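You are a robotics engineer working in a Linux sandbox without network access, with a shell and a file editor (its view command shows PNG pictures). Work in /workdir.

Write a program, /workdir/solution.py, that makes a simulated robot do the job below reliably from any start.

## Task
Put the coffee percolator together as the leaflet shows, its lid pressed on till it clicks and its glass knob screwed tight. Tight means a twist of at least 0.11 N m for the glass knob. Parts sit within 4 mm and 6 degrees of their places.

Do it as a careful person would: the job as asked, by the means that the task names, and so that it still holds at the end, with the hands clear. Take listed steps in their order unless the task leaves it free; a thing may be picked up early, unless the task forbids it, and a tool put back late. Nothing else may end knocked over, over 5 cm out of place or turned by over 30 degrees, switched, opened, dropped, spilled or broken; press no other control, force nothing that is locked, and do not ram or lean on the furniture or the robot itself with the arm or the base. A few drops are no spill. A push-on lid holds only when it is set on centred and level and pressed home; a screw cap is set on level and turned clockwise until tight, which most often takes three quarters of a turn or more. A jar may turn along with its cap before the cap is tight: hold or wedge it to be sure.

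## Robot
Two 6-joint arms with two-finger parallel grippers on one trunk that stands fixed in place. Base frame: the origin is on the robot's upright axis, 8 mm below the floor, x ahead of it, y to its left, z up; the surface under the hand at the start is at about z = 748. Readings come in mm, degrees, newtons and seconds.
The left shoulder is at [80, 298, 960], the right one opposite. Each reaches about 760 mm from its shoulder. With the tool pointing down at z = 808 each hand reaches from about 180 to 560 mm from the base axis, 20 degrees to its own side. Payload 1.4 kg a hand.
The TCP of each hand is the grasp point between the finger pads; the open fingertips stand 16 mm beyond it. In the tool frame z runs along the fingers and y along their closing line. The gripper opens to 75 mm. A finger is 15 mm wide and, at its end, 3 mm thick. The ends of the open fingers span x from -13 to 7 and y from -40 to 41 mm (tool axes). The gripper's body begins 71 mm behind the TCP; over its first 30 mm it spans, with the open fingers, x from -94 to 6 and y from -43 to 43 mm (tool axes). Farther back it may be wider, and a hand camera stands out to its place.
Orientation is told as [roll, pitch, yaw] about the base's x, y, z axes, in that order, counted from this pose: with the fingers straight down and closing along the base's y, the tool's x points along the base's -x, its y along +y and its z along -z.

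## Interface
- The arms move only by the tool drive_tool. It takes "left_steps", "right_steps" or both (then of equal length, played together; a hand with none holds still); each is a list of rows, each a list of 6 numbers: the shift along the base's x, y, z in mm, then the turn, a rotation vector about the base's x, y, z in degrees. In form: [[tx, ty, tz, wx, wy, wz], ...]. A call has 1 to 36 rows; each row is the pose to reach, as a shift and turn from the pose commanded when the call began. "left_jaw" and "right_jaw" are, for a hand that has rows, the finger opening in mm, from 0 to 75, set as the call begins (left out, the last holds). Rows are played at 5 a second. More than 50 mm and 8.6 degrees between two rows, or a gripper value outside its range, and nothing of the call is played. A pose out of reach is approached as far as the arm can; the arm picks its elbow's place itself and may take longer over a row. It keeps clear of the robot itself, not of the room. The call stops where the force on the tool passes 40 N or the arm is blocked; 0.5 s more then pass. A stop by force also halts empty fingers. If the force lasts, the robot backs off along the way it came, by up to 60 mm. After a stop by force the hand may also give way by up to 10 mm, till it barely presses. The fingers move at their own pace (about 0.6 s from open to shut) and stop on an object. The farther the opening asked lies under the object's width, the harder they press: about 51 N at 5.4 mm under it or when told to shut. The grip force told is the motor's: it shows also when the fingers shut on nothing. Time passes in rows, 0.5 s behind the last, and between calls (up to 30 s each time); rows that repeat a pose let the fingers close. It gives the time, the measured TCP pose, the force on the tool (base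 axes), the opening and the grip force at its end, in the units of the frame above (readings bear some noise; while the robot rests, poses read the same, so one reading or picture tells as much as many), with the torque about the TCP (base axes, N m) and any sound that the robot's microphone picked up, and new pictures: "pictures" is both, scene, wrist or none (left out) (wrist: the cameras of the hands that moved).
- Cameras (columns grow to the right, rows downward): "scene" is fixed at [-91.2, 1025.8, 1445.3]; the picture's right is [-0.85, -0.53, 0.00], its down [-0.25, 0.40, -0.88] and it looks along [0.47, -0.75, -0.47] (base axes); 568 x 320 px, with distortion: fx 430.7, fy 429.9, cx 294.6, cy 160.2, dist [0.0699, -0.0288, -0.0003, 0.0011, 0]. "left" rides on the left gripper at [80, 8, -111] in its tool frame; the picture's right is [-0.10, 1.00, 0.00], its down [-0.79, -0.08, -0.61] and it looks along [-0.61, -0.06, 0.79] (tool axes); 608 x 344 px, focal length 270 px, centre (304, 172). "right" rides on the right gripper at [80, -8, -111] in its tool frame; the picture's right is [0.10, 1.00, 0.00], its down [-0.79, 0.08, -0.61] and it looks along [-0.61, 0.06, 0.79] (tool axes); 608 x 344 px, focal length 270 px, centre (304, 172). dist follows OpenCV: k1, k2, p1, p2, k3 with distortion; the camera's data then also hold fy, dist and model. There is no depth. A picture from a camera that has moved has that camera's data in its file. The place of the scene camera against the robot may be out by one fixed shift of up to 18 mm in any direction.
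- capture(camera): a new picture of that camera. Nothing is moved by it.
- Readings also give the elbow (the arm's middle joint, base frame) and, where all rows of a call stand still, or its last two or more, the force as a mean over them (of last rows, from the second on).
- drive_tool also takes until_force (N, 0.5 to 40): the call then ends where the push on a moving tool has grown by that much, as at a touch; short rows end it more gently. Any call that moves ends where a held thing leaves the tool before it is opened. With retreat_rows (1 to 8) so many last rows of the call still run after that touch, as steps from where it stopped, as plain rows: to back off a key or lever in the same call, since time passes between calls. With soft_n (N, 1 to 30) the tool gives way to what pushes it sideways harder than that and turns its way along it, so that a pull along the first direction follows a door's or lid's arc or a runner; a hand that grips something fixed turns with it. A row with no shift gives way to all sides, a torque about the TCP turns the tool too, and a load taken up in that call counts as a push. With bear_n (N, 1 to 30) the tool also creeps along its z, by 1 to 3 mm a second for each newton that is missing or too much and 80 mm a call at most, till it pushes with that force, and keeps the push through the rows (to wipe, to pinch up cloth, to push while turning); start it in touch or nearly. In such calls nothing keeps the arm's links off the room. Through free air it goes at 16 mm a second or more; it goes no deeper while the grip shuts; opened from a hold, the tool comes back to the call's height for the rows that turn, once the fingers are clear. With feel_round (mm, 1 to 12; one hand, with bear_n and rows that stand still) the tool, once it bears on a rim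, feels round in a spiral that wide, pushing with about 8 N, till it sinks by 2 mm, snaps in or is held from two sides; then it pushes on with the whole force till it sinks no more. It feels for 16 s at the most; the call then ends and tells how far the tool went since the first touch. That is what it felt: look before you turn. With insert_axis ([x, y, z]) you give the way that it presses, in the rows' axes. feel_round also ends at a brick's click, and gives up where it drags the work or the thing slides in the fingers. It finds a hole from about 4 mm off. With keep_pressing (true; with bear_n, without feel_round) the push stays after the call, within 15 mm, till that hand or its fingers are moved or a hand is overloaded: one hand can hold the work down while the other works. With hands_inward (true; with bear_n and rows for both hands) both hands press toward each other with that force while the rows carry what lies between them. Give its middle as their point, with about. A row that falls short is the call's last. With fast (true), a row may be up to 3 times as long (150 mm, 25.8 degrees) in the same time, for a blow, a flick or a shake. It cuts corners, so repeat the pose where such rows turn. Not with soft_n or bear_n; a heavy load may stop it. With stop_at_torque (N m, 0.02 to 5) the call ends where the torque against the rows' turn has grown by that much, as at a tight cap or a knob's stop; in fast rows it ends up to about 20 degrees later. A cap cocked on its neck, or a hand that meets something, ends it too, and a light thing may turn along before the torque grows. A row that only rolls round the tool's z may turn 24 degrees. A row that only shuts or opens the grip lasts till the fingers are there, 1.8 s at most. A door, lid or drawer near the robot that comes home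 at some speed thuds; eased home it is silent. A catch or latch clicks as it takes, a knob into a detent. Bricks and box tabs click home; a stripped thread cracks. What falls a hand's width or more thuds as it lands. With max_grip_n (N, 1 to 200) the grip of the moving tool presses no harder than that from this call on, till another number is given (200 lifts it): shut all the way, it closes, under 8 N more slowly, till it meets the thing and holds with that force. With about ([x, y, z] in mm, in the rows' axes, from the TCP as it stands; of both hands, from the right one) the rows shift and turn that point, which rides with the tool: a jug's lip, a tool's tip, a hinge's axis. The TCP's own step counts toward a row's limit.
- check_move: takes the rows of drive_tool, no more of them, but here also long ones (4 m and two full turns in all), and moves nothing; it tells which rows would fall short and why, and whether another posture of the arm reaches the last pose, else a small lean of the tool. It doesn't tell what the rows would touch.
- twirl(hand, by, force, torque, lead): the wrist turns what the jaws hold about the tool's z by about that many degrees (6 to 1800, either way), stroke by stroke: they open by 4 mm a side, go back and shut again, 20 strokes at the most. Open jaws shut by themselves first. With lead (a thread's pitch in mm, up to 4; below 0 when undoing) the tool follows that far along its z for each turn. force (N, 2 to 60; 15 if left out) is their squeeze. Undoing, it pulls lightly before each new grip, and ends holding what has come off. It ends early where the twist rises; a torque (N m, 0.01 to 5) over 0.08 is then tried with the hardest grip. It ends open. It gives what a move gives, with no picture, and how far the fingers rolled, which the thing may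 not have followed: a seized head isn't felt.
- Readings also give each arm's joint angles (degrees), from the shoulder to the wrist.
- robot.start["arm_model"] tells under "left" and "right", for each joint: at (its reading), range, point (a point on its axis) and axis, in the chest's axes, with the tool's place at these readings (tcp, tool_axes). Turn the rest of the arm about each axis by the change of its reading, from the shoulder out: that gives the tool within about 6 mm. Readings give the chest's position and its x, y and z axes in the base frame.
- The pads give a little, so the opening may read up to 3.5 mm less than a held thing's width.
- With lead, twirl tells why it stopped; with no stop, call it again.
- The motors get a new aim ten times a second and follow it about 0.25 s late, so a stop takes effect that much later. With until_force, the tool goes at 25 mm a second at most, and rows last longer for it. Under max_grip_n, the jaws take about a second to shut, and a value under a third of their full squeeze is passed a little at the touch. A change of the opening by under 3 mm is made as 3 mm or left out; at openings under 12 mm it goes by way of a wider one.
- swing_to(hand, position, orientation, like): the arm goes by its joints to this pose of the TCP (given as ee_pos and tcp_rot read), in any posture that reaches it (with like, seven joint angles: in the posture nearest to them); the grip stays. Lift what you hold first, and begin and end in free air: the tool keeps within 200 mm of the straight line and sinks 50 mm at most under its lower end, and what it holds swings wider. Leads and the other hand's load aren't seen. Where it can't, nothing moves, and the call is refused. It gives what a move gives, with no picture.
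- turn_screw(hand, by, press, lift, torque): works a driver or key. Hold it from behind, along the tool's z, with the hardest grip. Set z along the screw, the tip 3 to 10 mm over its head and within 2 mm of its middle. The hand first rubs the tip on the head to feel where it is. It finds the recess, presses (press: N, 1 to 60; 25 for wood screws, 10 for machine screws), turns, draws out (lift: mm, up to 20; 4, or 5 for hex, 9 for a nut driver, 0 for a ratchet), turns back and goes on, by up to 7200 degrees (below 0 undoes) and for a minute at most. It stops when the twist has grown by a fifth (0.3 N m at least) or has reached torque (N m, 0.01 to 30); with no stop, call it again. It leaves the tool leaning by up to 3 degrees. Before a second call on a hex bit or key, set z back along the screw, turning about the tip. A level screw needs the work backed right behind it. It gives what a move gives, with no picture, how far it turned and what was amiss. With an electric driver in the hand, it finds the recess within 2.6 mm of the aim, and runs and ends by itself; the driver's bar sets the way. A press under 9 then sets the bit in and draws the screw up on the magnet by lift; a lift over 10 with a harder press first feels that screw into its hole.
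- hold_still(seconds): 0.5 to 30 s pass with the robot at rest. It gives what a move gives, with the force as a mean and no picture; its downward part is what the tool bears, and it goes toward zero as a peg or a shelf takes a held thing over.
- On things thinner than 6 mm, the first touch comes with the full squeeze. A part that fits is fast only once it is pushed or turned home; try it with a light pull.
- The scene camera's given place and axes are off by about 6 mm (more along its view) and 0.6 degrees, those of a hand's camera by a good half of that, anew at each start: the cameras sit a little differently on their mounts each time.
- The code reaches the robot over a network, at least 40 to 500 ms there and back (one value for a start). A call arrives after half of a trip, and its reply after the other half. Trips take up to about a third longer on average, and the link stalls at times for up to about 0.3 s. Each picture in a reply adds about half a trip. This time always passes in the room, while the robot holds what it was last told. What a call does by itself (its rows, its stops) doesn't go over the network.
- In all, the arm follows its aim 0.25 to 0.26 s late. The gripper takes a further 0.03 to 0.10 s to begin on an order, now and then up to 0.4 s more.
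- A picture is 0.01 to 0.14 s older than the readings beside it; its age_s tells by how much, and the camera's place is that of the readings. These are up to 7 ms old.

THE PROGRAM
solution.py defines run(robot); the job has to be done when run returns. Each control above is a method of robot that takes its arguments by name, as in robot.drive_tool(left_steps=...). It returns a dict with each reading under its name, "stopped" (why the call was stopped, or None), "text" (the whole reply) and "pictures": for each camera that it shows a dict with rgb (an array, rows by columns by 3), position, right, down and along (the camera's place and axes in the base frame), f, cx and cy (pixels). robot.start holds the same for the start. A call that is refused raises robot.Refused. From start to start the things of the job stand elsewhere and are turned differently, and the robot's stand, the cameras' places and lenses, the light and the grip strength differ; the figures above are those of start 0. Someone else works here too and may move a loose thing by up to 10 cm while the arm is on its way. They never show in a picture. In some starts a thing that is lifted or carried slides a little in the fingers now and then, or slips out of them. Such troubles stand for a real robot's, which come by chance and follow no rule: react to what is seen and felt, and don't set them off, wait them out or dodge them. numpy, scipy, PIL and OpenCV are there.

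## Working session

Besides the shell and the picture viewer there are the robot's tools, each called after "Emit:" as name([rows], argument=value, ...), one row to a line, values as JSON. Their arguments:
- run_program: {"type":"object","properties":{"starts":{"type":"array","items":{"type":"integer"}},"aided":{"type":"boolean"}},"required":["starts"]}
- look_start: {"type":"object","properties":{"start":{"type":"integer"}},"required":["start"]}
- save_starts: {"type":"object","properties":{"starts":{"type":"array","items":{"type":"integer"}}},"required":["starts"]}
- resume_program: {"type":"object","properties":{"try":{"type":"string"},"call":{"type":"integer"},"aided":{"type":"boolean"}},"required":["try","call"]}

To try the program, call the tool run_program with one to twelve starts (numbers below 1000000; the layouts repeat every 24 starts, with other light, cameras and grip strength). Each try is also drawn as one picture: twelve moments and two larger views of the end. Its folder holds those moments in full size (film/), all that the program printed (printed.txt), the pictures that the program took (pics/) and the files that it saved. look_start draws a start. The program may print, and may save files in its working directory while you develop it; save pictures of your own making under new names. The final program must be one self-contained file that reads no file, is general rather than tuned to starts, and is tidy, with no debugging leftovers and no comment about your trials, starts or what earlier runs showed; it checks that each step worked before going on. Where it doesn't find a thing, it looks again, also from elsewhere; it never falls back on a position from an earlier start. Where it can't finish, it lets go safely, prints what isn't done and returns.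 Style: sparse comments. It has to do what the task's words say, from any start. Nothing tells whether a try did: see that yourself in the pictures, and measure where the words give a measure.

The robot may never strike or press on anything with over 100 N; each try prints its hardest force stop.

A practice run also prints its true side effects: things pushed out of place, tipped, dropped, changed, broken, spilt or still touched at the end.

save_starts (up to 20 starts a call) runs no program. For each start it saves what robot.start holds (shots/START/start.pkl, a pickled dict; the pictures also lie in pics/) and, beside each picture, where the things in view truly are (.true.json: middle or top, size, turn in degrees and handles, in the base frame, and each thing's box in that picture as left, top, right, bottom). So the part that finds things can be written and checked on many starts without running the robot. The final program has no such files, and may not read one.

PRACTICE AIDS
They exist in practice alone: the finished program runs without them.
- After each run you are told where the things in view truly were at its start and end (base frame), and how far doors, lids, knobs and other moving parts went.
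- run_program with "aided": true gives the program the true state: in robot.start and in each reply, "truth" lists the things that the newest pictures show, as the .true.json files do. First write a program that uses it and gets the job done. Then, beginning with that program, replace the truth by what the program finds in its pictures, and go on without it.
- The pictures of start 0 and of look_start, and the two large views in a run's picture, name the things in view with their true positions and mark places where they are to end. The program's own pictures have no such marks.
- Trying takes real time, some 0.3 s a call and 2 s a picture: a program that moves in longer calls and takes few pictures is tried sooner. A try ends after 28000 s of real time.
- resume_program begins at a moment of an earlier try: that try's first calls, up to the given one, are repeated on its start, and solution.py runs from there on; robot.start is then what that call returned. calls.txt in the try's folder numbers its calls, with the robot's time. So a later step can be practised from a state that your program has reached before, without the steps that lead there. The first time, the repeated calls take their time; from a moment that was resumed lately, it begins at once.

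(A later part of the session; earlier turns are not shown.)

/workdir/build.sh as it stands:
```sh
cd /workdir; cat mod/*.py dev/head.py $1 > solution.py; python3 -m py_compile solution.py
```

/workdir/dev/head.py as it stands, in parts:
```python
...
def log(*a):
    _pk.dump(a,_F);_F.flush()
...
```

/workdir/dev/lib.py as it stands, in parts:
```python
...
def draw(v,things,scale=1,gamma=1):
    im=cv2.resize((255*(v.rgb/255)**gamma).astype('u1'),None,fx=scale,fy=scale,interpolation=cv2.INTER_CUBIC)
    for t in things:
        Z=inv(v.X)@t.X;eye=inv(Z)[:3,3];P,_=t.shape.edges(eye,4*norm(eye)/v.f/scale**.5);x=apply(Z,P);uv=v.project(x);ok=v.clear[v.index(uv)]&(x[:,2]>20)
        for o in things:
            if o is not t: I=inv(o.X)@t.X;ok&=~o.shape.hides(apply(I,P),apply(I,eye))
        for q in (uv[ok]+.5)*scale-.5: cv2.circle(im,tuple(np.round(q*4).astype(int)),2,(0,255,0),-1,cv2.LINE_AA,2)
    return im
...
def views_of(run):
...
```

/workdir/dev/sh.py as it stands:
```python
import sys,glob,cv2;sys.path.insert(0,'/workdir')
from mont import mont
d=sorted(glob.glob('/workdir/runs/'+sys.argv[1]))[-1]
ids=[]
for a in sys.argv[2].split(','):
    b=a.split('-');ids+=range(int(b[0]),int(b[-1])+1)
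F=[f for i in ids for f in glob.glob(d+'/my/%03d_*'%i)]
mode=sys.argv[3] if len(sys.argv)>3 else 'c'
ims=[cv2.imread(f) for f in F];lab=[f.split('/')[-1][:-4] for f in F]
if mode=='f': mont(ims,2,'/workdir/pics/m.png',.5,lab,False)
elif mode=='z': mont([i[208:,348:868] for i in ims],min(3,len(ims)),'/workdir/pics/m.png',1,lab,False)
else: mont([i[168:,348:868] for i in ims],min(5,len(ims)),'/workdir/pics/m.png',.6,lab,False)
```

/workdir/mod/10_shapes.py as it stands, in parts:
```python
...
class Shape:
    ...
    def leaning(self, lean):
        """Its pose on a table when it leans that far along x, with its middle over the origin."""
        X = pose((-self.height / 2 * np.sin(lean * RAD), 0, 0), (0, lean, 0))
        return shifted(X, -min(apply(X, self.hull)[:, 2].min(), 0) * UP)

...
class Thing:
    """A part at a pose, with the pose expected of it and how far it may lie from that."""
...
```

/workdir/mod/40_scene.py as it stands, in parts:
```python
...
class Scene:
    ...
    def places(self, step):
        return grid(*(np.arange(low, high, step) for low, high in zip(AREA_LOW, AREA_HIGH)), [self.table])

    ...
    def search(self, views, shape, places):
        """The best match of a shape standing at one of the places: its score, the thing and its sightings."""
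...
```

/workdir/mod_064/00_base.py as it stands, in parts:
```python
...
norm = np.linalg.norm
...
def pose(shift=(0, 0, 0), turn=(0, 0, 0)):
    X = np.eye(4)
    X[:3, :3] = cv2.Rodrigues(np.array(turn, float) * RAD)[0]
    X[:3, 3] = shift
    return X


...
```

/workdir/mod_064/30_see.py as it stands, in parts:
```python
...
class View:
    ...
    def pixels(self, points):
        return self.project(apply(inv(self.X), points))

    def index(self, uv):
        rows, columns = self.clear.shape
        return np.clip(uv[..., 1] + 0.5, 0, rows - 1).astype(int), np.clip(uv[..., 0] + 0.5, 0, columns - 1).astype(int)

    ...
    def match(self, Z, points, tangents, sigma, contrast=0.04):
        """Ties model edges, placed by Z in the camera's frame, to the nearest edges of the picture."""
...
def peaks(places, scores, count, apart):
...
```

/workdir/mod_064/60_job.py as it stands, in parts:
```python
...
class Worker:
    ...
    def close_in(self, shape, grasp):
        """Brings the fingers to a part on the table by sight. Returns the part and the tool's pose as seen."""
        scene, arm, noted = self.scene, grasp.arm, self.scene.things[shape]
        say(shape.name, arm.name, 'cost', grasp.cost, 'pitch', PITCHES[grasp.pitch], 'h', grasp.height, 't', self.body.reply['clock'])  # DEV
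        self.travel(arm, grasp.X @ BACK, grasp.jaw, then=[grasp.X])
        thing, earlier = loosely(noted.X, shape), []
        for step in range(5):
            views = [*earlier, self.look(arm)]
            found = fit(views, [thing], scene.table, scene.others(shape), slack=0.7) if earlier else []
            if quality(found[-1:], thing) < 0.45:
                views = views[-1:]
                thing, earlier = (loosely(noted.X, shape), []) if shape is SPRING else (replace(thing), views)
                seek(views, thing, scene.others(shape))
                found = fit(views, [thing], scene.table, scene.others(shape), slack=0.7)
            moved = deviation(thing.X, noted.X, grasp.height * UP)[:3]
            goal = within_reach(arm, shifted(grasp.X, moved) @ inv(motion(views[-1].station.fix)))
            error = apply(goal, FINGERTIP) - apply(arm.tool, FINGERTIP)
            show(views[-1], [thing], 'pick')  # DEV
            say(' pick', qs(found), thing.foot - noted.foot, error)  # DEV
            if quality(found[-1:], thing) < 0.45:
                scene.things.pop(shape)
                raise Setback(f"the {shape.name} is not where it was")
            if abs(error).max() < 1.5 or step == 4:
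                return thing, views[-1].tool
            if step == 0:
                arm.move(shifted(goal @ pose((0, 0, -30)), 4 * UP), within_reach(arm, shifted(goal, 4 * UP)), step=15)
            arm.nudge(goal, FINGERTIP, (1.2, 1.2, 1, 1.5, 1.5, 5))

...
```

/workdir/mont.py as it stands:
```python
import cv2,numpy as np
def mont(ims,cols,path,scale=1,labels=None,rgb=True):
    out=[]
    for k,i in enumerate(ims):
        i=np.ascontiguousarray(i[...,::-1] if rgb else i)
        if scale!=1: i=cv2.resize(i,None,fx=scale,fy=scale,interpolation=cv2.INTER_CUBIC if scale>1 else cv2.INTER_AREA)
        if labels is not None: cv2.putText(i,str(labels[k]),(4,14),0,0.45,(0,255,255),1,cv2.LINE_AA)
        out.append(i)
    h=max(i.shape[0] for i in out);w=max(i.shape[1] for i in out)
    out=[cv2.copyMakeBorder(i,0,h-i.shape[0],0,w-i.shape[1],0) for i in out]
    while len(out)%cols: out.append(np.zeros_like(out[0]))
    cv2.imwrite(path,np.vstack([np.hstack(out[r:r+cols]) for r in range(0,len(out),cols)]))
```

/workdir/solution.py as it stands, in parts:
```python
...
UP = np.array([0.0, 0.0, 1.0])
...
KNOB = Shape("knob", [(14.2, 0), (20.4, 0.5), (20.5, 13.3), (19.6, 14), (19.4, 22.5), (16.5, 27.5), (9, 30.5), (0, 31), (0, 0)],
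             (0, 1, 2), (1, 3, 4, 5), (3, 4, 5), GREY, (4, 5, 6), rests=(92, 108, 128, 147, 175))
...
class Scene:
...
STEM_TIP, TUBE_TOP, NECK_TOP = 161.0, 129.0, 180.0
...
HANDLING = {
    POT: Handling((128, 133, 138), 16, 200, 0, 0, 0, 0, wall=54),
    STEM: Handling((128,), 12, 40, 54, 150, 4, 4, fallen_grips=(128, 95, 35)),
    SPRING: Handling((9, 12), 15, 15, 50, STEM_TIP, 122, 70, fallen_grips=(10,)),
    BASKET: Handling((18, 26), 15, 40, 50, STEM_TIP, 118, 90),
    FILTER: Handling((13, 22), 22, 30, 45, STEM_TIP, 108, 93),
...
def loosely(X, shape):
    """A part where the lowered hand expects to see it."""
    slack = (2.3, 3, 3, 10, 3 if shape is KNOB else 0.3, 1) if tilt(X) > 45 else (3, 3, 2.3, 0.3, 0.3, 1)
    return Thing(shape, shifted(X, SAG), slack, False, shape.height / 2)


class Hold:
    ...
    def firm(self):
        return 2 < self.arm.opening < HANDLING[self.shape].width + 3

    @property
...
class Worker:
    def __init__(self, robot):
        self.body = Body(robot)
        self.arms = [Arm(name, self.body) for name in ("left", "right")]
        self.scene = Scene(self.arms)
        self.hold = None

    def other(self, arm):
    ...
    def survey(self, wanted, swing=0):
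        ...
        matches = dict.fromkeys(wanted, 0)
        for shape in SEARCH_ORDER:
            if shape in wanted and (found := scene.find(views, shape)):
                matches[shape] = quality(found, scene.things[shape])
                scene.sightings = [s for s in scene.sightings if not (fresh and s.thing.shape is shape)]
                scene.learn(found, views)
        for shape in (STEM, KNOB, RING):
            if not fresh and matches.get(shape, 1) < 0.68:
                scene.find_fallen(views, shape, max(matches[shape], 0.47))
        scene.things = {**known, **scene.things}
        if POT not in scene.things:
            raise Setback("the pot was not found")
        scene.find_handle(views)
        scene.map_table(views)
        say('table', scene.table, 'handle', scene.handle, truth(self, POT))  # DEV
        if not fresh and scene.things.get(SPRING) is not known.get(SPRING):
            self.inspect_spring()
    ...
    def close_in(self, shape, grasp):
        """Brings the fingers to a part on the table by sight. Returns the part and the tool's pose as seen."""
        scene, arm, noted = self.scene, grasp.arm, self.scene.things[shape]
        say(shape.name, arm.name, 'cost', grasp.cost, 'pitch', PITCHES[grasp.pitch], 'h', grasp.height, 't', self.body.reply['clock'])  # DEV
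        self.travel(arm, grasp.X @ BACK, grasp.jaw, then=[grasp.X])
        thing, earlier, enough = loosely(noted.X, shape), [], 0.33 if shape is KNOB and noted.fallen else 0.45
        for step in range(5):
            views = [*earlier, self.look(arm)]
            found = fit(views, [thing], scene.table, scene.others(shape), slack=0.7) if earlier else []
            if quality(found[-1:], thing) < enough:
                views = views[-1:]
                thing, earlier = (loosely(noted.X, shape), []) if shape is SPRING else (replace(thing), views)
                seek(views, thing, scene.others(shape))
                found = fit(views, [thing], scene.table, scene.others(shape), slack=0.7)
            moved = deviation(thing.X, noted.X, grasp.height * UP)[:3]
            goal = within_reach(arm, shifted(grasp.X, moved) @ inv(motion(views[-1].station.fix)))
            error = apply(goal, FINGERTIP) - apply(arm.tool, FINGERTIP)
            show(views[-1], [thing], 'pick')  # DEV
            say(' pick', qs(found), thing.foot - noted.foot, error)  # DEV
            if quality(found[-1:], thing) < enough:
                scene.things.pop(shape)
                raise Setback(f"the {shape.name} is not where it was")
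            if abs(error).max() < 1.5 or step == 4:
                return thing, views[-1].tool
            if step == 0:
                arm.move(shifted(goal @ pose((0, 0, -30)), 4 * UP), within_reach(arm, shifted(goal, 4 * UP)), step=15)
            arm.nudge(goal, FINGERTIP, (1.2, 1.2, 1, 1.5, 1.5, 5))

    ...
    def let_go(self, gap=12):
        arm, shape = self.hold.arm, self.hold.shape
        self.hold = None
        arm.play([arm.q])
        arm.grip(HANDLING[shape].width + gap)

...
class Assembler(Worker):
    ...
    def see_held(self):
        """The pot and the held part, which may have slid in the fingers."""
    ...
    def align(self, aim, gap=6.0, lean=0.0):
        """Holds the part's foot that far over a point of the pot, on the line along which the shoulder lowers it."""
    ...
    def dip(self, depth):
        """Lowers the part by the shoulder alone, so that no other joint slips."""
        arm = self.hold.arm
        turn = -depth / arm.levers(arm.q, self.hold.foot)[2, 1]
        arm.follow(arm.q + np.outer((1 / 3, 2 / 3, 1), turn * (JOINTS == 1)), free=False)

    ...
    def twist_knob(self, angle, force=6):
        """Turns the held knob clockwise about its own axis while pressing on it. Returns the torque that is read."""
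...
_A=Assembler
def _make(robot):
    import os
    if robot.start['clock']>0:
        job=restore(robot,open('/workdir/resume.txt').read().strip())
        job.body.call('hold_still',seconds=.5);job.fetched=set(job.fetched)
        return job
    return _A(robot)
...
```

```bash
cd /workdir && d=$(ls -d runs/* | tail -1); grep "^#9#\|^#11#\|^#19#\|^#21#\|^#23#\|^#13#" $d/log.txt | cut -c1-150;  cat $d/log.txt | grep -v "fallen? knob 0.[123]" | grep -v "twist [14]5" | cut -c1-130 | sed -n 50,85p; python3 dev/sh.py 076_start528 9,10,19,20,37,40,41 c
```

```text
#9#10 seat knob [ -0.9  -0.2 169.7] t1.0 [(0.29, 130), (0.41, 73)] T[121.1 131.3  -8. ] t93 
#11#12 seat knob [ -2.   -0.3 169.9] t22.0 [(0.53, 119), (0.36, 69)] T[121.1 131.3  -8. ] t93 
#13#14 seat knob [ -9.9   4.5 185.2] t15.3 [(0.3, 147), (0.39, 71)] T[121.1 131.3  -8. ] t93 
#19#20 held knob [  2.3  -1.9 157.7] t22.6 [(0.72, 212), (0.55, 90), (0.76, 244), (0.52, 40)] T[120.8 131.2  -8. ] t93 
#21#22 held knob [  2.4  -2.  157.8] t23.8 [(0.72, 212), (0.65, 81), (0.76, 244), (0.54, 39)] T[120.8 131.2  -8. ] t93 
#23#24 seat knob [ -0.7   0.2 169.2] t1.0 [(0.34, 127), (0.44, 72)] T[120.7 130.8  -8. ] t93 
  fallen? knob 0.52 0.47 [507. 209. 760.] -93
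  fallen? knob 0.54 0.52 [508. 208. 761.] -92
table 740.17 handle 72 ([385.0, 102.0, 816.0], [741.0, 891.0], 'yaw', 74.0, 'tilt', 0)
stand up knob [1000, 71, 215] ([511.0, 209.0, 761.0], [736.0, 787.0], 'yaw', 178.0, 'tilt', 93)
knob left cost 14.95 pitch 15.0 h 7 t 735.9
#42 pick [(0.57, 134)] [0.74 2.69 1.17] [  0.03  27.2  -48.58]
#43 pick [(0.53, 140), (0.66, 275)] [1.14 2.7  1.66] [0.16 0.15 0.03]
 grip 39.1 24.6
 stand 72.94 [506.56 212.53 759.32] -127.1 3
  find knob 0.39 [511.39 208.33 740.09] 0.62
  fallen? knob 0.41 0.62 [511. 209. 747.] -60
  fallen? knob 0.47 0.62 [508. 209. 751.] 173
table 740.17 handle 72 ([384.0, 101.0, 816.0], [741.0, 891.0], 'yaw', 73.0, 'tilt', 0)
knob left cost 0.0 pitch 24.0 h 3.5 t 828.7
#44 pick [(0.08, 136)] [-0.3   0.63  2.33] [ 22.48  -2.79 -48.04]
SETBACK the knob is not where it was
  find pot 0.33 [380.93  87.15 740.31] 0.44
  find knob 0.44 [449.89 240.88 740.14] 0.58
  fallen? knob 0.4 0.58 [446. 242. 761.] -24
  fallen? knob 0.44 0.58 [449. 241. 758.] -10
table 740.17 handle 72 ([384.0, 101.0, 816.0], [741.0, 891.0], 'yaw', 73.0, 'tilt', 0)
== ck 526 knob 885.7
#45#46 seat seal [ -0.7   0.2 161.8] t0.2 [(0.7, 91), (0.7, 46)] T[ -0.1   0.7 162. ] t0 
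knob left cost 3.07 pitch 30.0 h 3.5 t 910.2
#47 pick [(0.47, 138)] [2.59 0.63 0.91] [ 23.29 -20.14 -46.37]
#48 pick [(0.46, 136), (0.49, 183)] [ 3.37 -0.7   0.21] [ 1.45 -1.8   0.48]
#49 pick [(0.47, 131), (0.5, 194)] [ 3.28 -0.82  0.08] [-1.03 -0.16 -0.5 ]
 grip 39.8 24.1
== ck 542 over pot 929.2
#50#51 held knob [ -2.7  -0.2 236.2] t0.5 [(0.65, 170), (0.75, 119), (0.79, 337), (0.77, 65)] T[ -4.1  -0.3 237. ] t0 
#52#53 held knob [ -0.8  -0.5 184.6] t0.2 [(0.71, 144), (0.68, 118), (0.79, 296), (0.78, 55)] T[ -2.1  -0.3 185. ] t1 
#54#55 held knob [ -1.1  -0.3 184.6] t0.5 [(0.71, 144), (0.69, 120), (0.79, 298), (0.79, 54)] T[ -2.1  -0.3 185. ] t1 
#56#57 held knob [ -1.   -1.7 184.8] t0.6 [(0.71, 139), (0.7, 118), (0.79, 294), (0.74, 56)] T[ -2.1  -1.3 185. ] t1 
#58#59 held knob [  0.1  -0.4 184.8] t0.5 [(0.73, 142), (0.71, 118), (0.78, 297), (0.67, 55)] T[ -1.1  -0.3 185. ] t1 
#60#61 held knob [  0.8   0.2 177.5] t1.1 [(0.73, 156), (0.71, 122), (0.79, 284), (0.78, 54)] T[ -0.3   0.8 178. ] t0 
#62#63 held knob [  0.8   0.1 177.6] t0.8 [(0.73, 156), (0.72, 122), (0.78, 249), (0.82, 42)] T[ -0.3   0.8 178. ] t0 
```

View /workdir/pics/m.png

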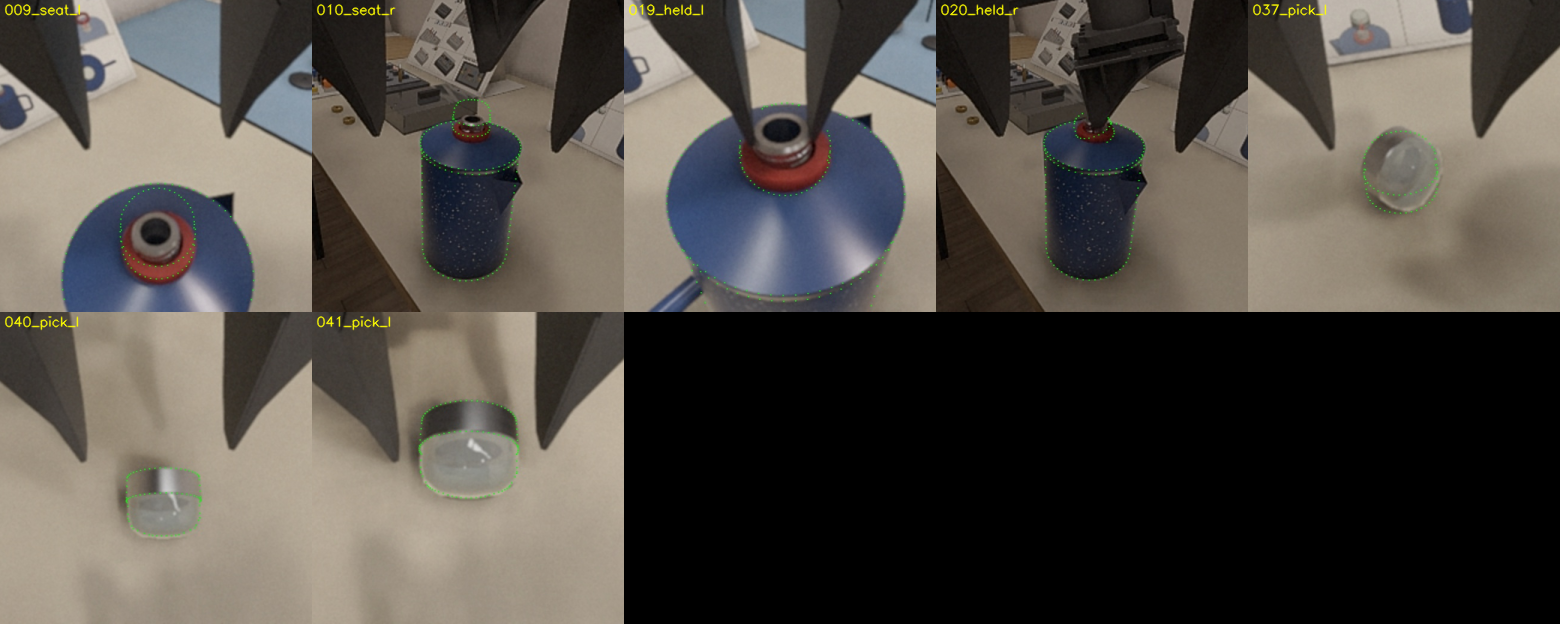

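```bash
cd /workdir && grep "^#37" runs/076_start528/log.txt; python3 - <<'EOF'
import glob,re,collections,numpy as np
Q=collections.defaultdict(list);G=collections.defaultdict(list)
for f in sorted(glob.glob('runs/0[4-9]*/log.txt')):
    if int(f[5:8])<46: continue
    cur=None
    for l in open(f):
        m=re.match(r'(.*) (left|right) cost',l)
        if m: cur=m[1]
        m=re.search(r' pick (\[.*?\)\])',l)
        if m: Q[cur].append(eval(m[1])[-1][0])
        m=re.match(r' grip ([\d.]+)',l)
        if m and cur: G[cur].append(float(m[1]));cur=None
for k in Q: print(k,len(Q[k]),np.sort(Q[k])[:22],'grip',np.sort(G[k])[:3],np.sort(G[k])[-2:])
EOF
```

```text
#37 pick [(0.28, 136)] [4.19 0.84 5.05] [ 26.42  -2.35 -44.73]
pot 117 [0.21 0.24 0.28 0.47 0.49 0.49 0.49 0.5  0.52 0.55 0.56 0.57 0.58 0.62
 0.64 0.65 0.66 0.66 0.66 0.7  0.71 0.71] grip [3.5 3.5 3.5] [4.6 4.8]
stem 170 [0.51 0.54 0.59 0.6  0.61 0.63 0.64 0.65 0.65 0.65 0.65 0.65 0.66 0.66
 0.66 0.67 0.67 0.68 0.68 0.68 0.68 0.69] grip [6.5 6.5 6.5] [7. 7.]
spring 177 [0.01 0.02 0.08 0.16 0.27 0.43 0.47 0.48 0.49 0.5  0.51 0.52 0.53 0.53
 0.53 0.53 0.54 0.54 0.55 0.56 0.56 0.56] grip [0. 0. 0.] [14.3 14.5]
basket 124 [0.31 0.46 0.49 0.5  0.51 0.51 0.52 0.53 0.53 0.53 0.54 0.54 0.54 0.55
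 0.55 0.55 0.56 0.56 0.56 0.56 0.57 0.57] grip [13.1 13.1 13.2] [14.1 14.1]
filter 107 [0.47 0.54 0.55 0.55 0.63 0.65 0.66 0.66 0.66 0.66 0.68 0.68 0.68 0.69
 0.7  0.7  0.7  0.71 0.71 0.71 0.72 0.72] grip [20.1 20.2 20.2] [21.7 21.7]
plate 127 [0.08 0.45 0.48 0.54 0.56 0.56 0.57 0.57 0.62 0.62 0.62 0.63 0.63 0.63
 0.64 0.64 0.64 0.64 0.65 0.65 0.65 0.66] grip [19.4 19.4 19.4] [20.9 20.9]
lid 133 [0.05 0.06 0.07 0.07 0.08 0.49 0.55 0.56 0.56 0.57 0.58 0.58 0.59 0.59
 0.61 0.62 0.65 0.65 0.66 0.67 0.67 0.68] grip [ 0.  24.4 24.4] [25.1 25.2]
seal ring 145 [0.05 0.08 0.26 0.32 0.38 0.53 0.56 0.58 0.61 0.64 0.65 0.67 0.69 0.7
 0.7  0.71 0.71 0.71 0.72 0.72 0.73 0.73] grip [5.4 5.4 5.6] [36.8 37. ]
knob 178 [0.08 0.25 0.28 0.41 0.42 0.44 0.45 0.46 0.46 0.47 0.48 0.48 0.48 0.49
 0.49 0.5  0.51 0.51 0.51 0.51 0.51 0.52] grip [38.6 38.6 38.7] [40.  40.1]
```

```bash
cd /workdir && python3 - <<'EOF'
from dev.ed import sub
sub('60','''        thing, earlier, enough = loosely(noted.X, shape), [], 0.33 if shape is KNOB and noted.fallen else 0.45
''','''        thing, earlier = loosely(noted.X, shape), []
        enough = (0.4 if shape is KNOB else 0.45) - 0.04 * min(self.missed.count(shape), 2)
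''')
sub('60','''                scene.things.pop(shape)
                raise Setback''','''                self.missed.append(scene.things.pop(shape).shape)
                raise Setback''')
sub('60','''        self.scene = Scene(self.arms)
        self.hold = None
''','''        self.scene = Scene(self.arms)
        self.hold, self.missed = None, []
''')
sub('60','''        return 2 < self.arm.opening < HANDLING[self.shape].width + 3
''','''        width = HANDLING[self.shape].width
        return max(width - 14, 2) < self.arm.opening < width + 3
''')
sub('60','max(matches[shape], 0.47))','max(matches[shape], 0.4 if shape is KNOB else 0.47))')
EOF
cat > dev/cock.py <<'EOF'
_put=_A.put_knob
_first=[True]
def _cocked(self,hold):
    if not _first:
        return _put(self,hold)
    _first.pop()
    self.dip(self.align(NECK_TOP*UP+np.array([4.,5.8,0]),5)[1]+6)
    self.see_held()
_A.put_knob=_cocked
_tw=_A.screw_tight
_n=[0]
def _short(self,hold):
    _n[0]+=1
    if _n[0]==1:
        self.let_go(17);return
    if _n[0]==2:
        self.twist_knob(30);self.let_go(17);return
    return _tw(self,hold)
_A.screw_tight=_short
EOF
sh build.sh dev/cock.py;  sed -i 's/job.fetched=set(job.fetched)/job.fetched=set(job.fetched);job.missed=[]/' solution.py
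```

```text
(no output)
```

Emit:
resume_program(try="067_start528", call=310, aided=true)

```text
start 528: the program ran to its end; ended at 775 s after 161 calls; force stops 0; side effects: none; picture: runs/077_start528/film.png
truly, at the start (base frame, mm): percolator pot middle [516.0, 197.0, 816.0], turned 87.0 degrees; pump stem middle [650.0, 265.0, 820.0], turned -135.0 degrees; stem spring middle [445.0, 356.0, 751.0], turned 36.0 degrees; coffee basket middle [665.0, -7.0, 761.0], turned 87.0 degrees; mesh filter middle [353.0, 350.0, 758.0], turned -1.0 degrees; spreader plate middle [641.0, -140.0, 748.0], turned 65.0 degrees; seal ring middle [449.0, -15.0, 745.0], turned -97.0 degrees; percolator lid middle [466.0, -188.0, 760.0], turned 129.0 degrees; glass knob middle [376.0, -59.0, 757.0], turned -144.0 degrees; rubber grommet middle [449.0, -403.0, 748.0], turned -86.0 degrees; rubber grommet middle [453.0, -455.0, 748.0], turned -86.0 degrees; burner thumb nut middle [458.0, -512.0, 747.0], turned -86.0 degrees; large burner cap middle [533.0, -386.0, 745.0], turned -86.0 degrees; cover thumb nut middle [356.0, 511.0, 747.0], turned -86.0 degrees; large flame ring middle [535.0, -475.0, 746.0], turned -86.0 degrees; panel cover middle [535.0, 469.0, 773.0], turned 4.0 degrees
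truly, at the end (base frame, mm): percolator pot middle [381.0, 105.0, 816.0], turned 95.0 degrees; spreader plate middle [381.0, 91.0, 878.0], turned 100.0 degrees; seal ring middle [382.0, 93.0, 907.0], turned -84.0 degrees; percolator lid middle [382.0, 92.0, 902.0], turned 156.0 degrees; glass knob middle [708.0, 152.0, 757.0], turned 107.0 degrees; rubber grommet middle [449.0, -403.0, 748.0], turned -86.0 degrees; rubber grommet middle [453.0, -455.0, 748.0], turned -86.0 degrees; burner thumb nut middle [458.0, -512.0, 747.0], turned -86.0 degrees; panel cover middle [535.0, 469.0, 773.0], turned 4.0 degrees; large burner cap middle [533.0, -386.0, 745.0], turned -86.0 degrees; large flame ring middle [535.0, -475.0, 746.0], turned -86.0 degrees; large burner head middle [542.0, -563.0, 752.0], turned -86.0 degrees
Setback: the knob is not to be seen in its place
Setback: the knob is not to be seen in its place
Setback: the knob is not to be seen in its place
Setback: the knob is not to be seen in its place
Setback: the knob is not to be seen in its place
Not fitted: knob
```

```bash
cd /workdir && d=$(ls -d runs/* | tail -1); sed -e 's/\[(.*)\]//g' $d/log.txt | grep -v "fallen? knob 0.[123]" | grep -v "twist [14]5" | cut -c1-130 | head -40
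```

```text
== ck 311 knob 465.6
== ck 311 over pot 465.6
#1#2 held knob [  2.9  -1.7 213.3] t0.4  T[  2.1  -0.7 214. ] t1 
#3#4 held knob [  4.1   7.4 183.9] t0.3  T[  3.1   7.3 185. ] t0 
#5#6 held knob [  5.6   7.4 185.7] t1.0  T[  4.1   6.3 188. ] t1 
#7#8 held knob [  5.3   6.7 184. ] t0.6  T[  3.1   5.3 187. ] t1 
#9#10 held knob [  4.3   6.5 184.4] t0.6  T[  2.1   4.3 188. ] t1 
#11#12 held knob [  2.3   3.9 179.6] t0.6  T[  2.1   4.3 181. ] t1 
  ! 337 heard: thud
== ck 337 settle 485.8
#13#14 seat knob [ -0.8   1.7 172.2] t0.8  T[325.8  60.2   0. ] t180 
#15#16 seat knob [ -0.1   1.5 167.6] t20.7  T[325.8  60.2   0. ] t180 
#17#18 seat knob [ -8.3   5.2 184.8] t12.2  T[325.8  60.2   0. ] t180 
#19#20 seat knob [ -0.9  -4.6 200.5] t11.6  T[325.8  60.2   0. ] t180 
#21#22 seat knob [  0.7  -0.6 210.2] t3.1  T[325.8  60.2   0. ] t180 
SETBACK the knob is not to be seen in its place
  find pot 0.32 [382.42  90.03 740.48] 0.42
  find knob 0.16 [708.32 151.25 740.24] 0.39
table 740.22 handle 96 ([381.0, 105.0, 816.0], [741.0, 891.0], 'yaw', 95.0, 'tilt', 0)
== ck 371 knob 540.2
== ck 371 settle 540.2
#23#24 seat knob [  0.1   0.8 169.5] t0.8  T[325.8  60.2   0. ] t180 
#25#26 seat knob [ -3.8   3.8 179. ] t4.8  T[325.8  60.2   0. ] t180 
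#27#28 seat knob [ -5.8   4.4 181.3] t4.1  T[325.8  60.2   0. ] t180 
#29#30 seat knob [  0.5  -5.3 203.8] t10.7  T[325.8  60.2   0. ] t180 
#31#32 seat knob [  0.7  -1.3 206.2] t1.8  T[325.8  60.2   0. ] t180 
SETBACK the knob is not to be seen in its place
  find pot 0.32 [382.36  89.96 740.5 ] 0.41
  find knob 0.15 [ 763.48 -135.85  740.08] 0.25
table 740.08 handle 96 ([381.0, 105.0, 816.0], [741.0, 891.0], 'yaw', 95.0, 'tilt', 0)
== ck 402 knob 609.6
== ck 402 settle 609.6
#33#34 seat knob [  0.    1.2 169.8] t1.0  T[325.8  60.2   0. ] t180 
#35#36 seat knob [ -1.9   2.4 170.9] t11.0  T[325.8  60.2   0. ] t180 
#37#38 seat knob [ -6.7   4.6 181.2] t7.0  T[325.8  60.2   0. ] t180 
#39#40 seat knob [ -0.4  -5.3 203.9] t11.8  T[325.8  60.2   0. ] t180 
#41#42 seat knob [  2.7  -1.9 204.7] t3.2  T[325.8  60.2   0. ] t180 
SETBACK the knob is not to be seen in its place
  find pot 0.32 [381.63  89.46 740.23] 0.43
  find knob 0.15 [707.74 152.37 739.97] 0.45
```

```bash
cd /workdir && python3 - <<'EOF'
from dev.ed import sub
sub('40','''        for place in peaks(places, new / (seen + 2), 3, 50):
''','''        alike = self.search(views, shape, self.places(3))[1]
        for place in peaks(places, new / (seen + 2), 3, 50) + ([alike.foot] if alike else []):
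''')
sub('40','''Looks for a part lying on its side where the table was bare, and notes it if its edges fit better than this.''','''Looks for a lying part where something is new or like it, and notes it if its edges fit better than this.''')
EOF
cat > dev/cock.py <<'EOF'
_tw=_A.screw_tight
_n=[1]
def _short(self,hold):
    _n[0]+=1
    if _n[0]==2:
        self.twist_knob(30);self.let_go(17);return
    return _tw(self,hold)
_A.screw_tight=_short
EOF
sh build.sh dev/cock.py; echo /workdir/runs/077_start528/ck_337.pkl > resume.txt; sed -n 335,339p runs/077_start528/calls.txt; head -3 runs/077_start528/calls.txt
```

```text
335 483.2 s capture
336 484.3 s drive_tool
337 485.8 s drive_tool
338 488.0 s drive_tool
339 492.0 s drive_tool
1 0.8 s swing_to
2 2.8 s drive_tool
3 3.6 s swing_to
```

Emit:
resume_program(try="077_start528", call=337, aided=true)

```text
start 528: the program ran to its end; ended at 816 s after 138 calls; force stops 0; side effects: none; picture: runs/078_start528/film.png
truly, at the start (base frame, mm): percolator pot middle [516.0, 197.0, 816.0], turned 87.0 degrees; pump stem middle [650.0, 265.0, 820.0], turned -135.0 degrees; stem spring middle [445.0, 356.0, 751.0], turned 36.0 degrees; coffee basket middle [665.0, -7.0, 761.0], turned 87.0 degrees; mesh filter middle [353.0, 350.0, 758.0], turned -1.0 degrees; spreader plate middle [641.0, -140.0, 748.0], turned 65.0 degrees; seal ring middle [449.0, -15.0, 745.0], turned -97.0 degrees; percolator lid middle [466.0, -188.0, 760.0], turned 129.0 degrees; glass knob middle [376.0, -59.0, 757.0], turned -144.0 degrees; rubber grommet middle [449.0, -403.0, 748.0], turned -86.0 degrees; rubber grommet middle [453.0, -455.0, 748.0], turned -86.0 degrees; burner thumb nut middle [458.0, -512.0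, 747.0], turned -86.0 degrees; large burner cap middle [533.0, -386.0, 745.0], turned -86.0 degrees; cover thumb nut middle [356.0, 511.0, 747.0], turned -86.0 degrees; large flame ring middle [535.0, -475.0, 746.0], turned -86.0 degrees; panel cover middle [535.0, 469.0, 773.0], turned 4.0 degrees
truly, at the end (base frame, mm): percolator pot middle [381.0, 105.0, 816.0], turned 95.0 degrees; spreader plate middle [381.0, 91.0, 878.0], turned 100.0 degrees; seal ring middle [382.0, 93.0, 907.0], turned -84.0 degrees; percolator lid middle [382.0, 92.0, 902.0], turned 156.0 degrees; glass knob middle [708.0, 152.0, 757.0], turned 107.0 degrees; rubber grommet middle [449.0, -403.0, 748.0], turned -86.0 degrees; rubber grommet middle [453.0, -455.0, 748.0], turned -86.0 degrees; burner thumb nut middle [458.0, -512.0, 747.0], turned -86.0 degrees; panel cover middle [535.0, 469.0, 773.0], turned 4.0 degrees; large burner cap middle [533.0, -386.0, 745.0], turned -86.0 degrees; large flame ring middle [535.0, -475.0, 746.0], turned -86.0 degrees; large burner head middle [542.0, -563.0, 752.0], turned -86.0 degrees
Setback: the knob is not to be seen in its place
Setback: the knob is not where it was
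Setback: the knob is not to be seen in its place
Setback: the knob is not to be seen in its place
Setback: the knob is not to be seen in its place
Not fitted: knob
```

```bash
cd /workdir && d=$(ls -d runs/* | tail -1); cat $d/log.txt | grep -v "fallen? knob 0.[123]" | grep -v "twist [14]5" | grep -v "seat knob" | cut -c1-130 | head -60
```

```text
== ck 338 knob 486.9
== ck 338 settle 486.9
SETBACK the knob is not to be seen in its place
  find pot 0.33 [382.51  90.   740.53] 0.43
  find knob 0.15 [707.78 152.   740.23] 0.42
  fallen? knob 0.44 0.4 [706. 151. 752.] -157
  fallen? knob 0.46 0.44 [706. 151. 752.] -178
table 740.25 handle 96 ([381.0, 105.0, 816.0], [741.0, 891.0], 'yaw', 95.0, 'tilt', 0)
== ck 373 knob 542.4
#11#12 seat seal [  0.1   0.9 162.3] t0.7 [(0.65, 107), (0.74, 40)] T[ -0.2   1.2 162. ] t0 
stand up knob [1000, 190] ([708.0, 152.0, 757.0], [741.0, 772.0], 'yaw', 107.0, 'tilt', 180)
knob left cost 6.0 pitch 15.0 h 7 t 578.9
#13 pick [(0.4, 178)] [ 0.38 -1.27  5.79] [ 46.69  -0.13 -24.48]
SETBACK the knob is not where it was
  find pot 0.31 [382.67  89.75 740.48] 0.39
  find knob 0.14 [ 763.4  -136.1   739.99] 0.25
table 740.0 handle 96 ([381.0, 105.0, 816.0], [741.0, 891.0], 'yaw', 95.0, 'tilt', 0)
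== ck 406 knob 627.7
== ck 406 settle 627.7
SETBACK the knob is not to be seen in its place
  find pot 0.32 [381.67  90.   740.14] 0.43
  find knob 0.15 [ 763.73 -134.43  740.01] 0.28
table 740.0 handle 96 ([381.0, 105.0, 816.0], [741.0, 891.0], 'yaw', 95.0, 'tilt', 0)
== ck 437 knob 701.1
== ck 437 settle 701.1
SETBACK the knob is not to be seen in its place
  find pot 0.32 [382.36  89.62 740.35] 0.42
  find knob 0.13 [ 764.43 -135.74  740.01] 0.24
table 740.02 handle 96 ([381.0, 105.0, 816.0], [741.0, 891.0], 'yaw', 95.0, 'tilt', 0)
== ck 468 knob 773.5
== ck 468 settle 773.5
SETBACK the knob is not to be seen in its place
END ['stem', 'spring', 'basket', 'filter', 'plate', 'lid', 'seal ring'] 815.8 475
```

```bash
cd /workdir && cat > t.py <<'EOF'
from dev.lib import *
from PIL import Image
V=views_of('078_start528')
V=[v for v in V if 500<v.clock<600]
t=Thing(KNOB,pose((708,152,741))@KNOB.leaning(180))
ims=[]
for w in V:
    if not w.clear[w.index(w.pixels(t.middle))] or norm(w.X[:3,3]-t.middle)>700: continue
    im=draw(w,[],3,.8);u,vv=(w.pixels(t.middle)*3).astype(int);im=np.pad(im,((150,150),(150,150),(0,0)))
    ims.append(im[vv:vv+300,u:u+300][::-1,::-1])
ims=ims[:3]+ims[-5:]
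while len(ims)%4: ims.append(ims[0]*0)
Image.fromarray(np.vstack([np.hstack(ims[i:i+4]) for i in range(0,len(ims),4)])).save('pics/m.png')
EOF
python3 t.py
```

```text
(no output)
```

View /workdir/pics/m.png

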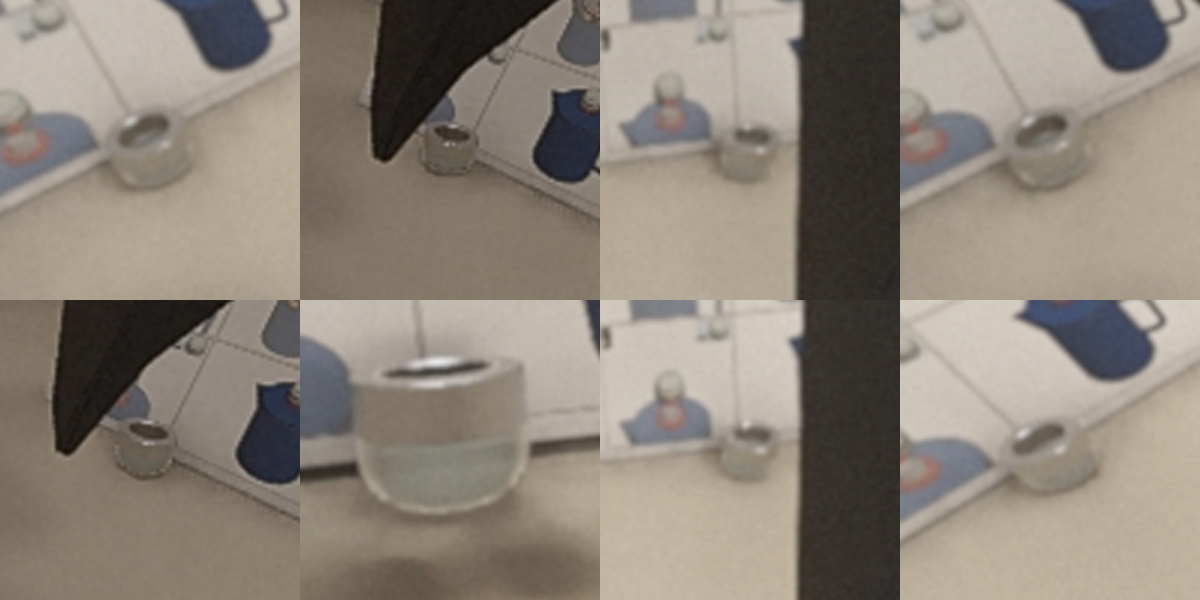

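```bash
cd /workdir && python3 - <<'EOF'
from dev.ed import sub
sub('60','''(0.4 if shape is KNOB else 0.45) - 0.04''','''(0.4 - 0.06 * noted.fallen if shape is KNOB else 0.45) - 0.04''')
EOF
sh build.sh dev/cock.py; echo /workdir/runs/078_start528/ck_373.pkl > resume.txt
```

```text
(no output)
```

Emit:
resume_program(try="078_start528", call=373, aided=true)

```text
start 528: the program ran to its end; ended at 1184 s after 316 calls; force stops 0; side effects: none; picture: runs/079_start528/film.png
truly, at the start (base frame, mm): percolator pot middle [516.0, 197.0, 816.0], turned 87.0 degrees; pump stem middle [650.0, 265.0, 820.0], turned -135.0 degrees; stem spring middle [445.0, 356.0, 751.0], turned 36.0 degrees; coffee basket middle [665.0, -7.0, 761.0], turned 87.0 degrees; mesh filter middle [353.0, 350.0, 758.0], turned -1.0 degrees; spreader plate middle [641.0, -140.0, 748.0], turned 65.0 degrees; seal ring middle [449.0, -15.0, 745.0], turned -97.0 degrees; percolator lid middle [466.0, -188.0, 760.0], turned 129.0 degrees; glass knob middle [376.0, -59.0, 757.0], turned -144.0 degrees; rubber grommet middle [449.0, -403.0, 748.0], turned -86.0 degrees; rubber grommet middle [453.0, -455.0, 748.0], turned -86.0 degrees; burner thumb nut middle [458.0, -512.0, 747.0], turned -86.0 degrees; large burner cap middle [533.0, -386.0, 745.0], turned -86.0 degrees; cover thumb nut middle [356.0, 511.0, 747.0], turned -86.0 degrees; large flame ring middle [535.0, -475.0, 746.0], turned -86.0 degrees; panel cover middle [535.0, 469.0, 773.0], turned 4.0 degrees
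truly, at the end (base frame, mm): percolator pot middle [383.0, 107.0, 816.0], turned 86.0 degrees; spreader plate middle [380.0, 93.0, 878.0], turned 92.0 degrees; seal ring middle [381.0, 94.0, 907.0], turned -97.0 degrees; percolator lid middle [382.0, 94.0, 902.0], turned 143.0 degrees; glass knob middle [382.0, 94.0, 927.0], turned -68.0 degrees; rubber grommet middle [449.0, -403.0, 748.0], turned -86.0 degrees; rubber grommet middle [453.0, -455.0, 748.0], turned -86.0 degrees; burner thumb nut middle [458.0, -512.0, 747.0], turned -86.0 degrees; panel cover middle [535.0, 469.0, 773.0], turned 4.0 degrees; large burner cap middle [533.0, -386.0, 745.0], turned -86.0 degrees; large flame ring middle [535.0, -475.0, 746.0], turned -86.0 degrees; large burner head middle [542.0, -563.0, 752.0], turned -86.0 degrees
Setback: the knob is not where it was
The percolator is assembled.
```

```bash
cd /workdir && d=$(ls -d runs/* | tail -1); cat $d/log.txt | grep -v "fallen? knob 0.[123]" | grep -v "twist [14]5" | sed -e 's/\[(.\{30,\})\]//g' | cut -c1-130 | head -60
```

```text
== ck 374 knob 543.7
stand up knob [1000, 189] ([708.0, 152.0, 757.0], [741.0, 772.0], 'yaw', 107.0, 'tilt', 180)
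knob left cost 6.0 pitch 15.0 h 7 t 543.7
#1 pick [(0.49, 171)] [5.83 2.01 5.41] [ 51.69   3.62 -25.57]
#2 pick [(0.53, 195), (0.63, 172)] [3.77 1.63 7.03] [-0.59 -0.7   1.73]
#3 pick [(0.55, 201), (0.61, 186)] [2.96 2.38 7.24] [-0.9   1.01 -0.1 ]
 grip 39.1 23.3
 stand 183.28 [480.92 215.46 775.2 ] 265.07 3
  find knob 0.16 [ 764.29 -136.03  740.22] 0.28
  fallen? knob 0.4 0.4 [480. 205. 759.] -114
  fallen? knob 0.52 0.4 [480. 202. 760.] -94
table 740.25 handle 96 ([381.0, 105.0, 816.0], [741.0, 891.0], 'yaw', 95.0, 'tilt', 0)
stand up knob [1000, 235, 227] ([482.0, 202.0, 761.0], [736.0, 787.0], 'yaw', 177.0, 'tilt', 93)
knob left cost 36.0 pitch 15.0 h 7 t 618.1
#4 pick [(0.67, 135)] [1.93 1.87 1.69] [  2.96  22.61 -49.93]
#5 pick [(0.67, 136), (0.69, 188)] [1.98 2.54 1.65] [-1.17  0.85  0.23]
 grip 39.1 24.3
 stand 184.95 [511.96 175.37 775.2 ] 172.53 3
  find knob 0.15 [505.05 161.58 740.31] 0.4
  fallen? knob 0.54 0.4 [503. 158. 760.] -99
  fallen? knob 0.55 0.54 [504. 158. 760.] -99
  fallen? knob 0.43 0.55 [503. 161. 759.] -118
  fallen? knob 0.48 0.55 [504. 159. 760.] -98
  fallen? knob 0.57 0.55 [503. 158. 761.] -99
table 740.25 handle 96 ([381.0, 105.0, 816.0], [741.0, 891.0], 'yaw', 95.0, 'tilt', 0)
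stand up knob [1000, 269, 223] ([505.0, 158.0, 761.0], [739.0, 784.0], 'yaw', 173.0, 'tilt', 93)
knob left cost 42.0 pitch 15.0 h 7 t 711.5
#6 pick [(0.06, 139)] [1.59 0.07 1.93] [  1.93  15.55 -51.01]
SETBACK the knob is not where it was
  find pot 0.33 [382.32  89.62 740.5 ] 0.43
  find knob 0.18 [451.16 203.78 740.26] 0.35
  fallen? knob 0.42 0.4 [452. 201. 758.] 119
  fallen? knob 0.56 0.42 [450. 197. 757.] -178
  fallen? knob 0.41 0.56 [451. 201. 759.] 118
  fallen? knob 0.4 0.56 [445. 203. 761.] -152
table 740.24 handle 96 ([381.0, 105.0, 816.0], [741.0, 891.0], 'yaw', 95.0, 'tilt', 0)
== ck 484 knob 784.0
#7#8 seat seal [  0.3   1.  162. ] t0.3 [(0.62, 89), (0.79, 42)] T[ -0.2   1.2 162. ] t0 
stand up knob [1000, 127] ([450.0, 200.0, 761.0], [736.0, 787.0], 'yaw', -86.0, 'tilt', 93)
knob left cost 37.75 pitch 15.0 h 7 t 815.3
#9 pick [(0.66, 135)] [2.66 1.17 3.49] [ 30.3  -11.15 -41.37]
#10 pick [(0.63, 135), (0.57, 185)] [2.66 0.54 4.02] [-0.42 -0.63  0.01]
 grip 39.8 23.3
 stand 84.93 [470.26 216.3  762.08] -9.8 3
  find knob 0.4 [467.45 217.83 740.21] 0.6
table 740.24 handle 96 ([381.0, 105.0, 816.0], [741.0, 891.0], 'yaw', 95.0, 'tilt', 0)
knob left cost 0.35 pitch 21.0 h 3.5 t 895.5
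#11 pick [(0.57, 135)] [ 3.4  -0.58  0.73] [ 23.95  -3.58 -50.77]
#12 pick [(0.56, 135), (0.6, 189)] [ 4.23 -0.67  0.02] [ 1.61  0.48 -0.02]
#13 pick [(0.56, 135), (0.61, 189)] [ 4.3  -0.95  0.17] [ 0.56 -0.96 -0.12]
 grip 38.9 22.8
== ck 541 over pot 940.6
#14#15 held knob [ -0.5   0.3 235. ] t1.3  T[ -2.2  -0.8 236. ] t0 
#16#17 held knob [ -1.5   0.7 183.4] t0.4  T[ -2.2   0.2 183. ] t1 
#18#19 held knob [ -0.1  -0.4 183.8] t0.1  T[ -1.2  -0.8 184. ] t1 
#20#21 held knob [  1.1  -0.1 177.7] t0.9  T[ -0.2   0.2 178. ] t0 
 twist 30 6 [-0.06, -0.01, 0.06] [-3.6, 1.8, 5.0]
== ck 557 settle 956.5
#22#23 seat knob [  0.7   0.  176.9] t0.5 [(0.77, 135), (0.73, 82)] T[ -0.2   0.2 178. ] t0 
 grip 38.8 24.6
```

```bash
cd /workdir && d=$(ls -d runs/* | tail -1); cat $d/log.txt | grep -v "fallen? knob 0.[123]" | grep -v "twist [14]5" | sed -e 's/\[(.\{30,\})\]//g' | cut -c1-130 | sed -n 61,85p
```

```text
#24#25 held knob [  0.9   0.2 177.2] t0.7  T[ -0.2   0.2 178. ] t0 
#26#27 held knob [  0.9   0.1 177.2] t0.7  T[ -0.2   0.2 178. ] t0 
#28#29 held knob [  1.2  -0.  177. ] t1.0  T[ -0.2   0.2 178. ] t0 
#30#31 seat knob [  1.3   0.6 176.3] t0.6 [(0.64, 183), (0.78, 47)] T[ -0.2   0.2 177. ] t0 
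#32#33 seat knob [  1.2   0.8 175.4] t0.7 [(0.63, 173), (0.79, 62)] T[ -0.2   0.2 176. ] t0 
#34#35 seat knob [  1.2   0.6 174.5] t0.7 [(0.6, 183), (0.78, 56)] T[  0.1   0.3 175. ] t0 
#36#37 seat knob [  1.3   0.7 173.4] t0.6 [(0.63, 176), (0.78, 53)] T[  0.1   0.3 174. ] t0 
#38#39 seat knob [  1.    0.5 172.5] t0.7 [(0.59, 183), (0.77, 49)] T[  0.1   0.3 173. ] t0 
#40#41 seat knob [  1.1   0.4 171.5] t0.8 [(0.62, 183), (0.79, 56)] T[  0.1   1.3 172. ] t0 
#42#43 seat knob [  1.2   0.5 170.5] t0.8 [(0.62, 177), (0.75, 48)] T[  0.1   0.3 171. ] t0 
#44#45 seat knob [  1.2   0.4 169.8] t1.1 [(0.62, 175), (0.78, 53)] T[  0.1   0.3 170. ] t0 
 twist 6 16 [0.15, -0.09, 0.36] [0.2, 0.0, 14.3]
#46#47 seat knob [  1.    0.6 169.4] t1.0 [(0.58, 157), (0.77, 43)] T[ -0.1   0.3 170. ] t0 
 twist 6 16 [0.05, -0.08, 0.27] [1.6, -2.0, 14.8]
#48#49 seat knob [  0.7  -0.1 169.9] t1.1 [(0.78, 128), (0.77, 86)] T[ -0.1   0.3 170. ] t0 
END ['stem', 'spring', 'basket', 'filter', 'plate', 'lid', 'seal ring', 'knob'] 1184.4 689
```

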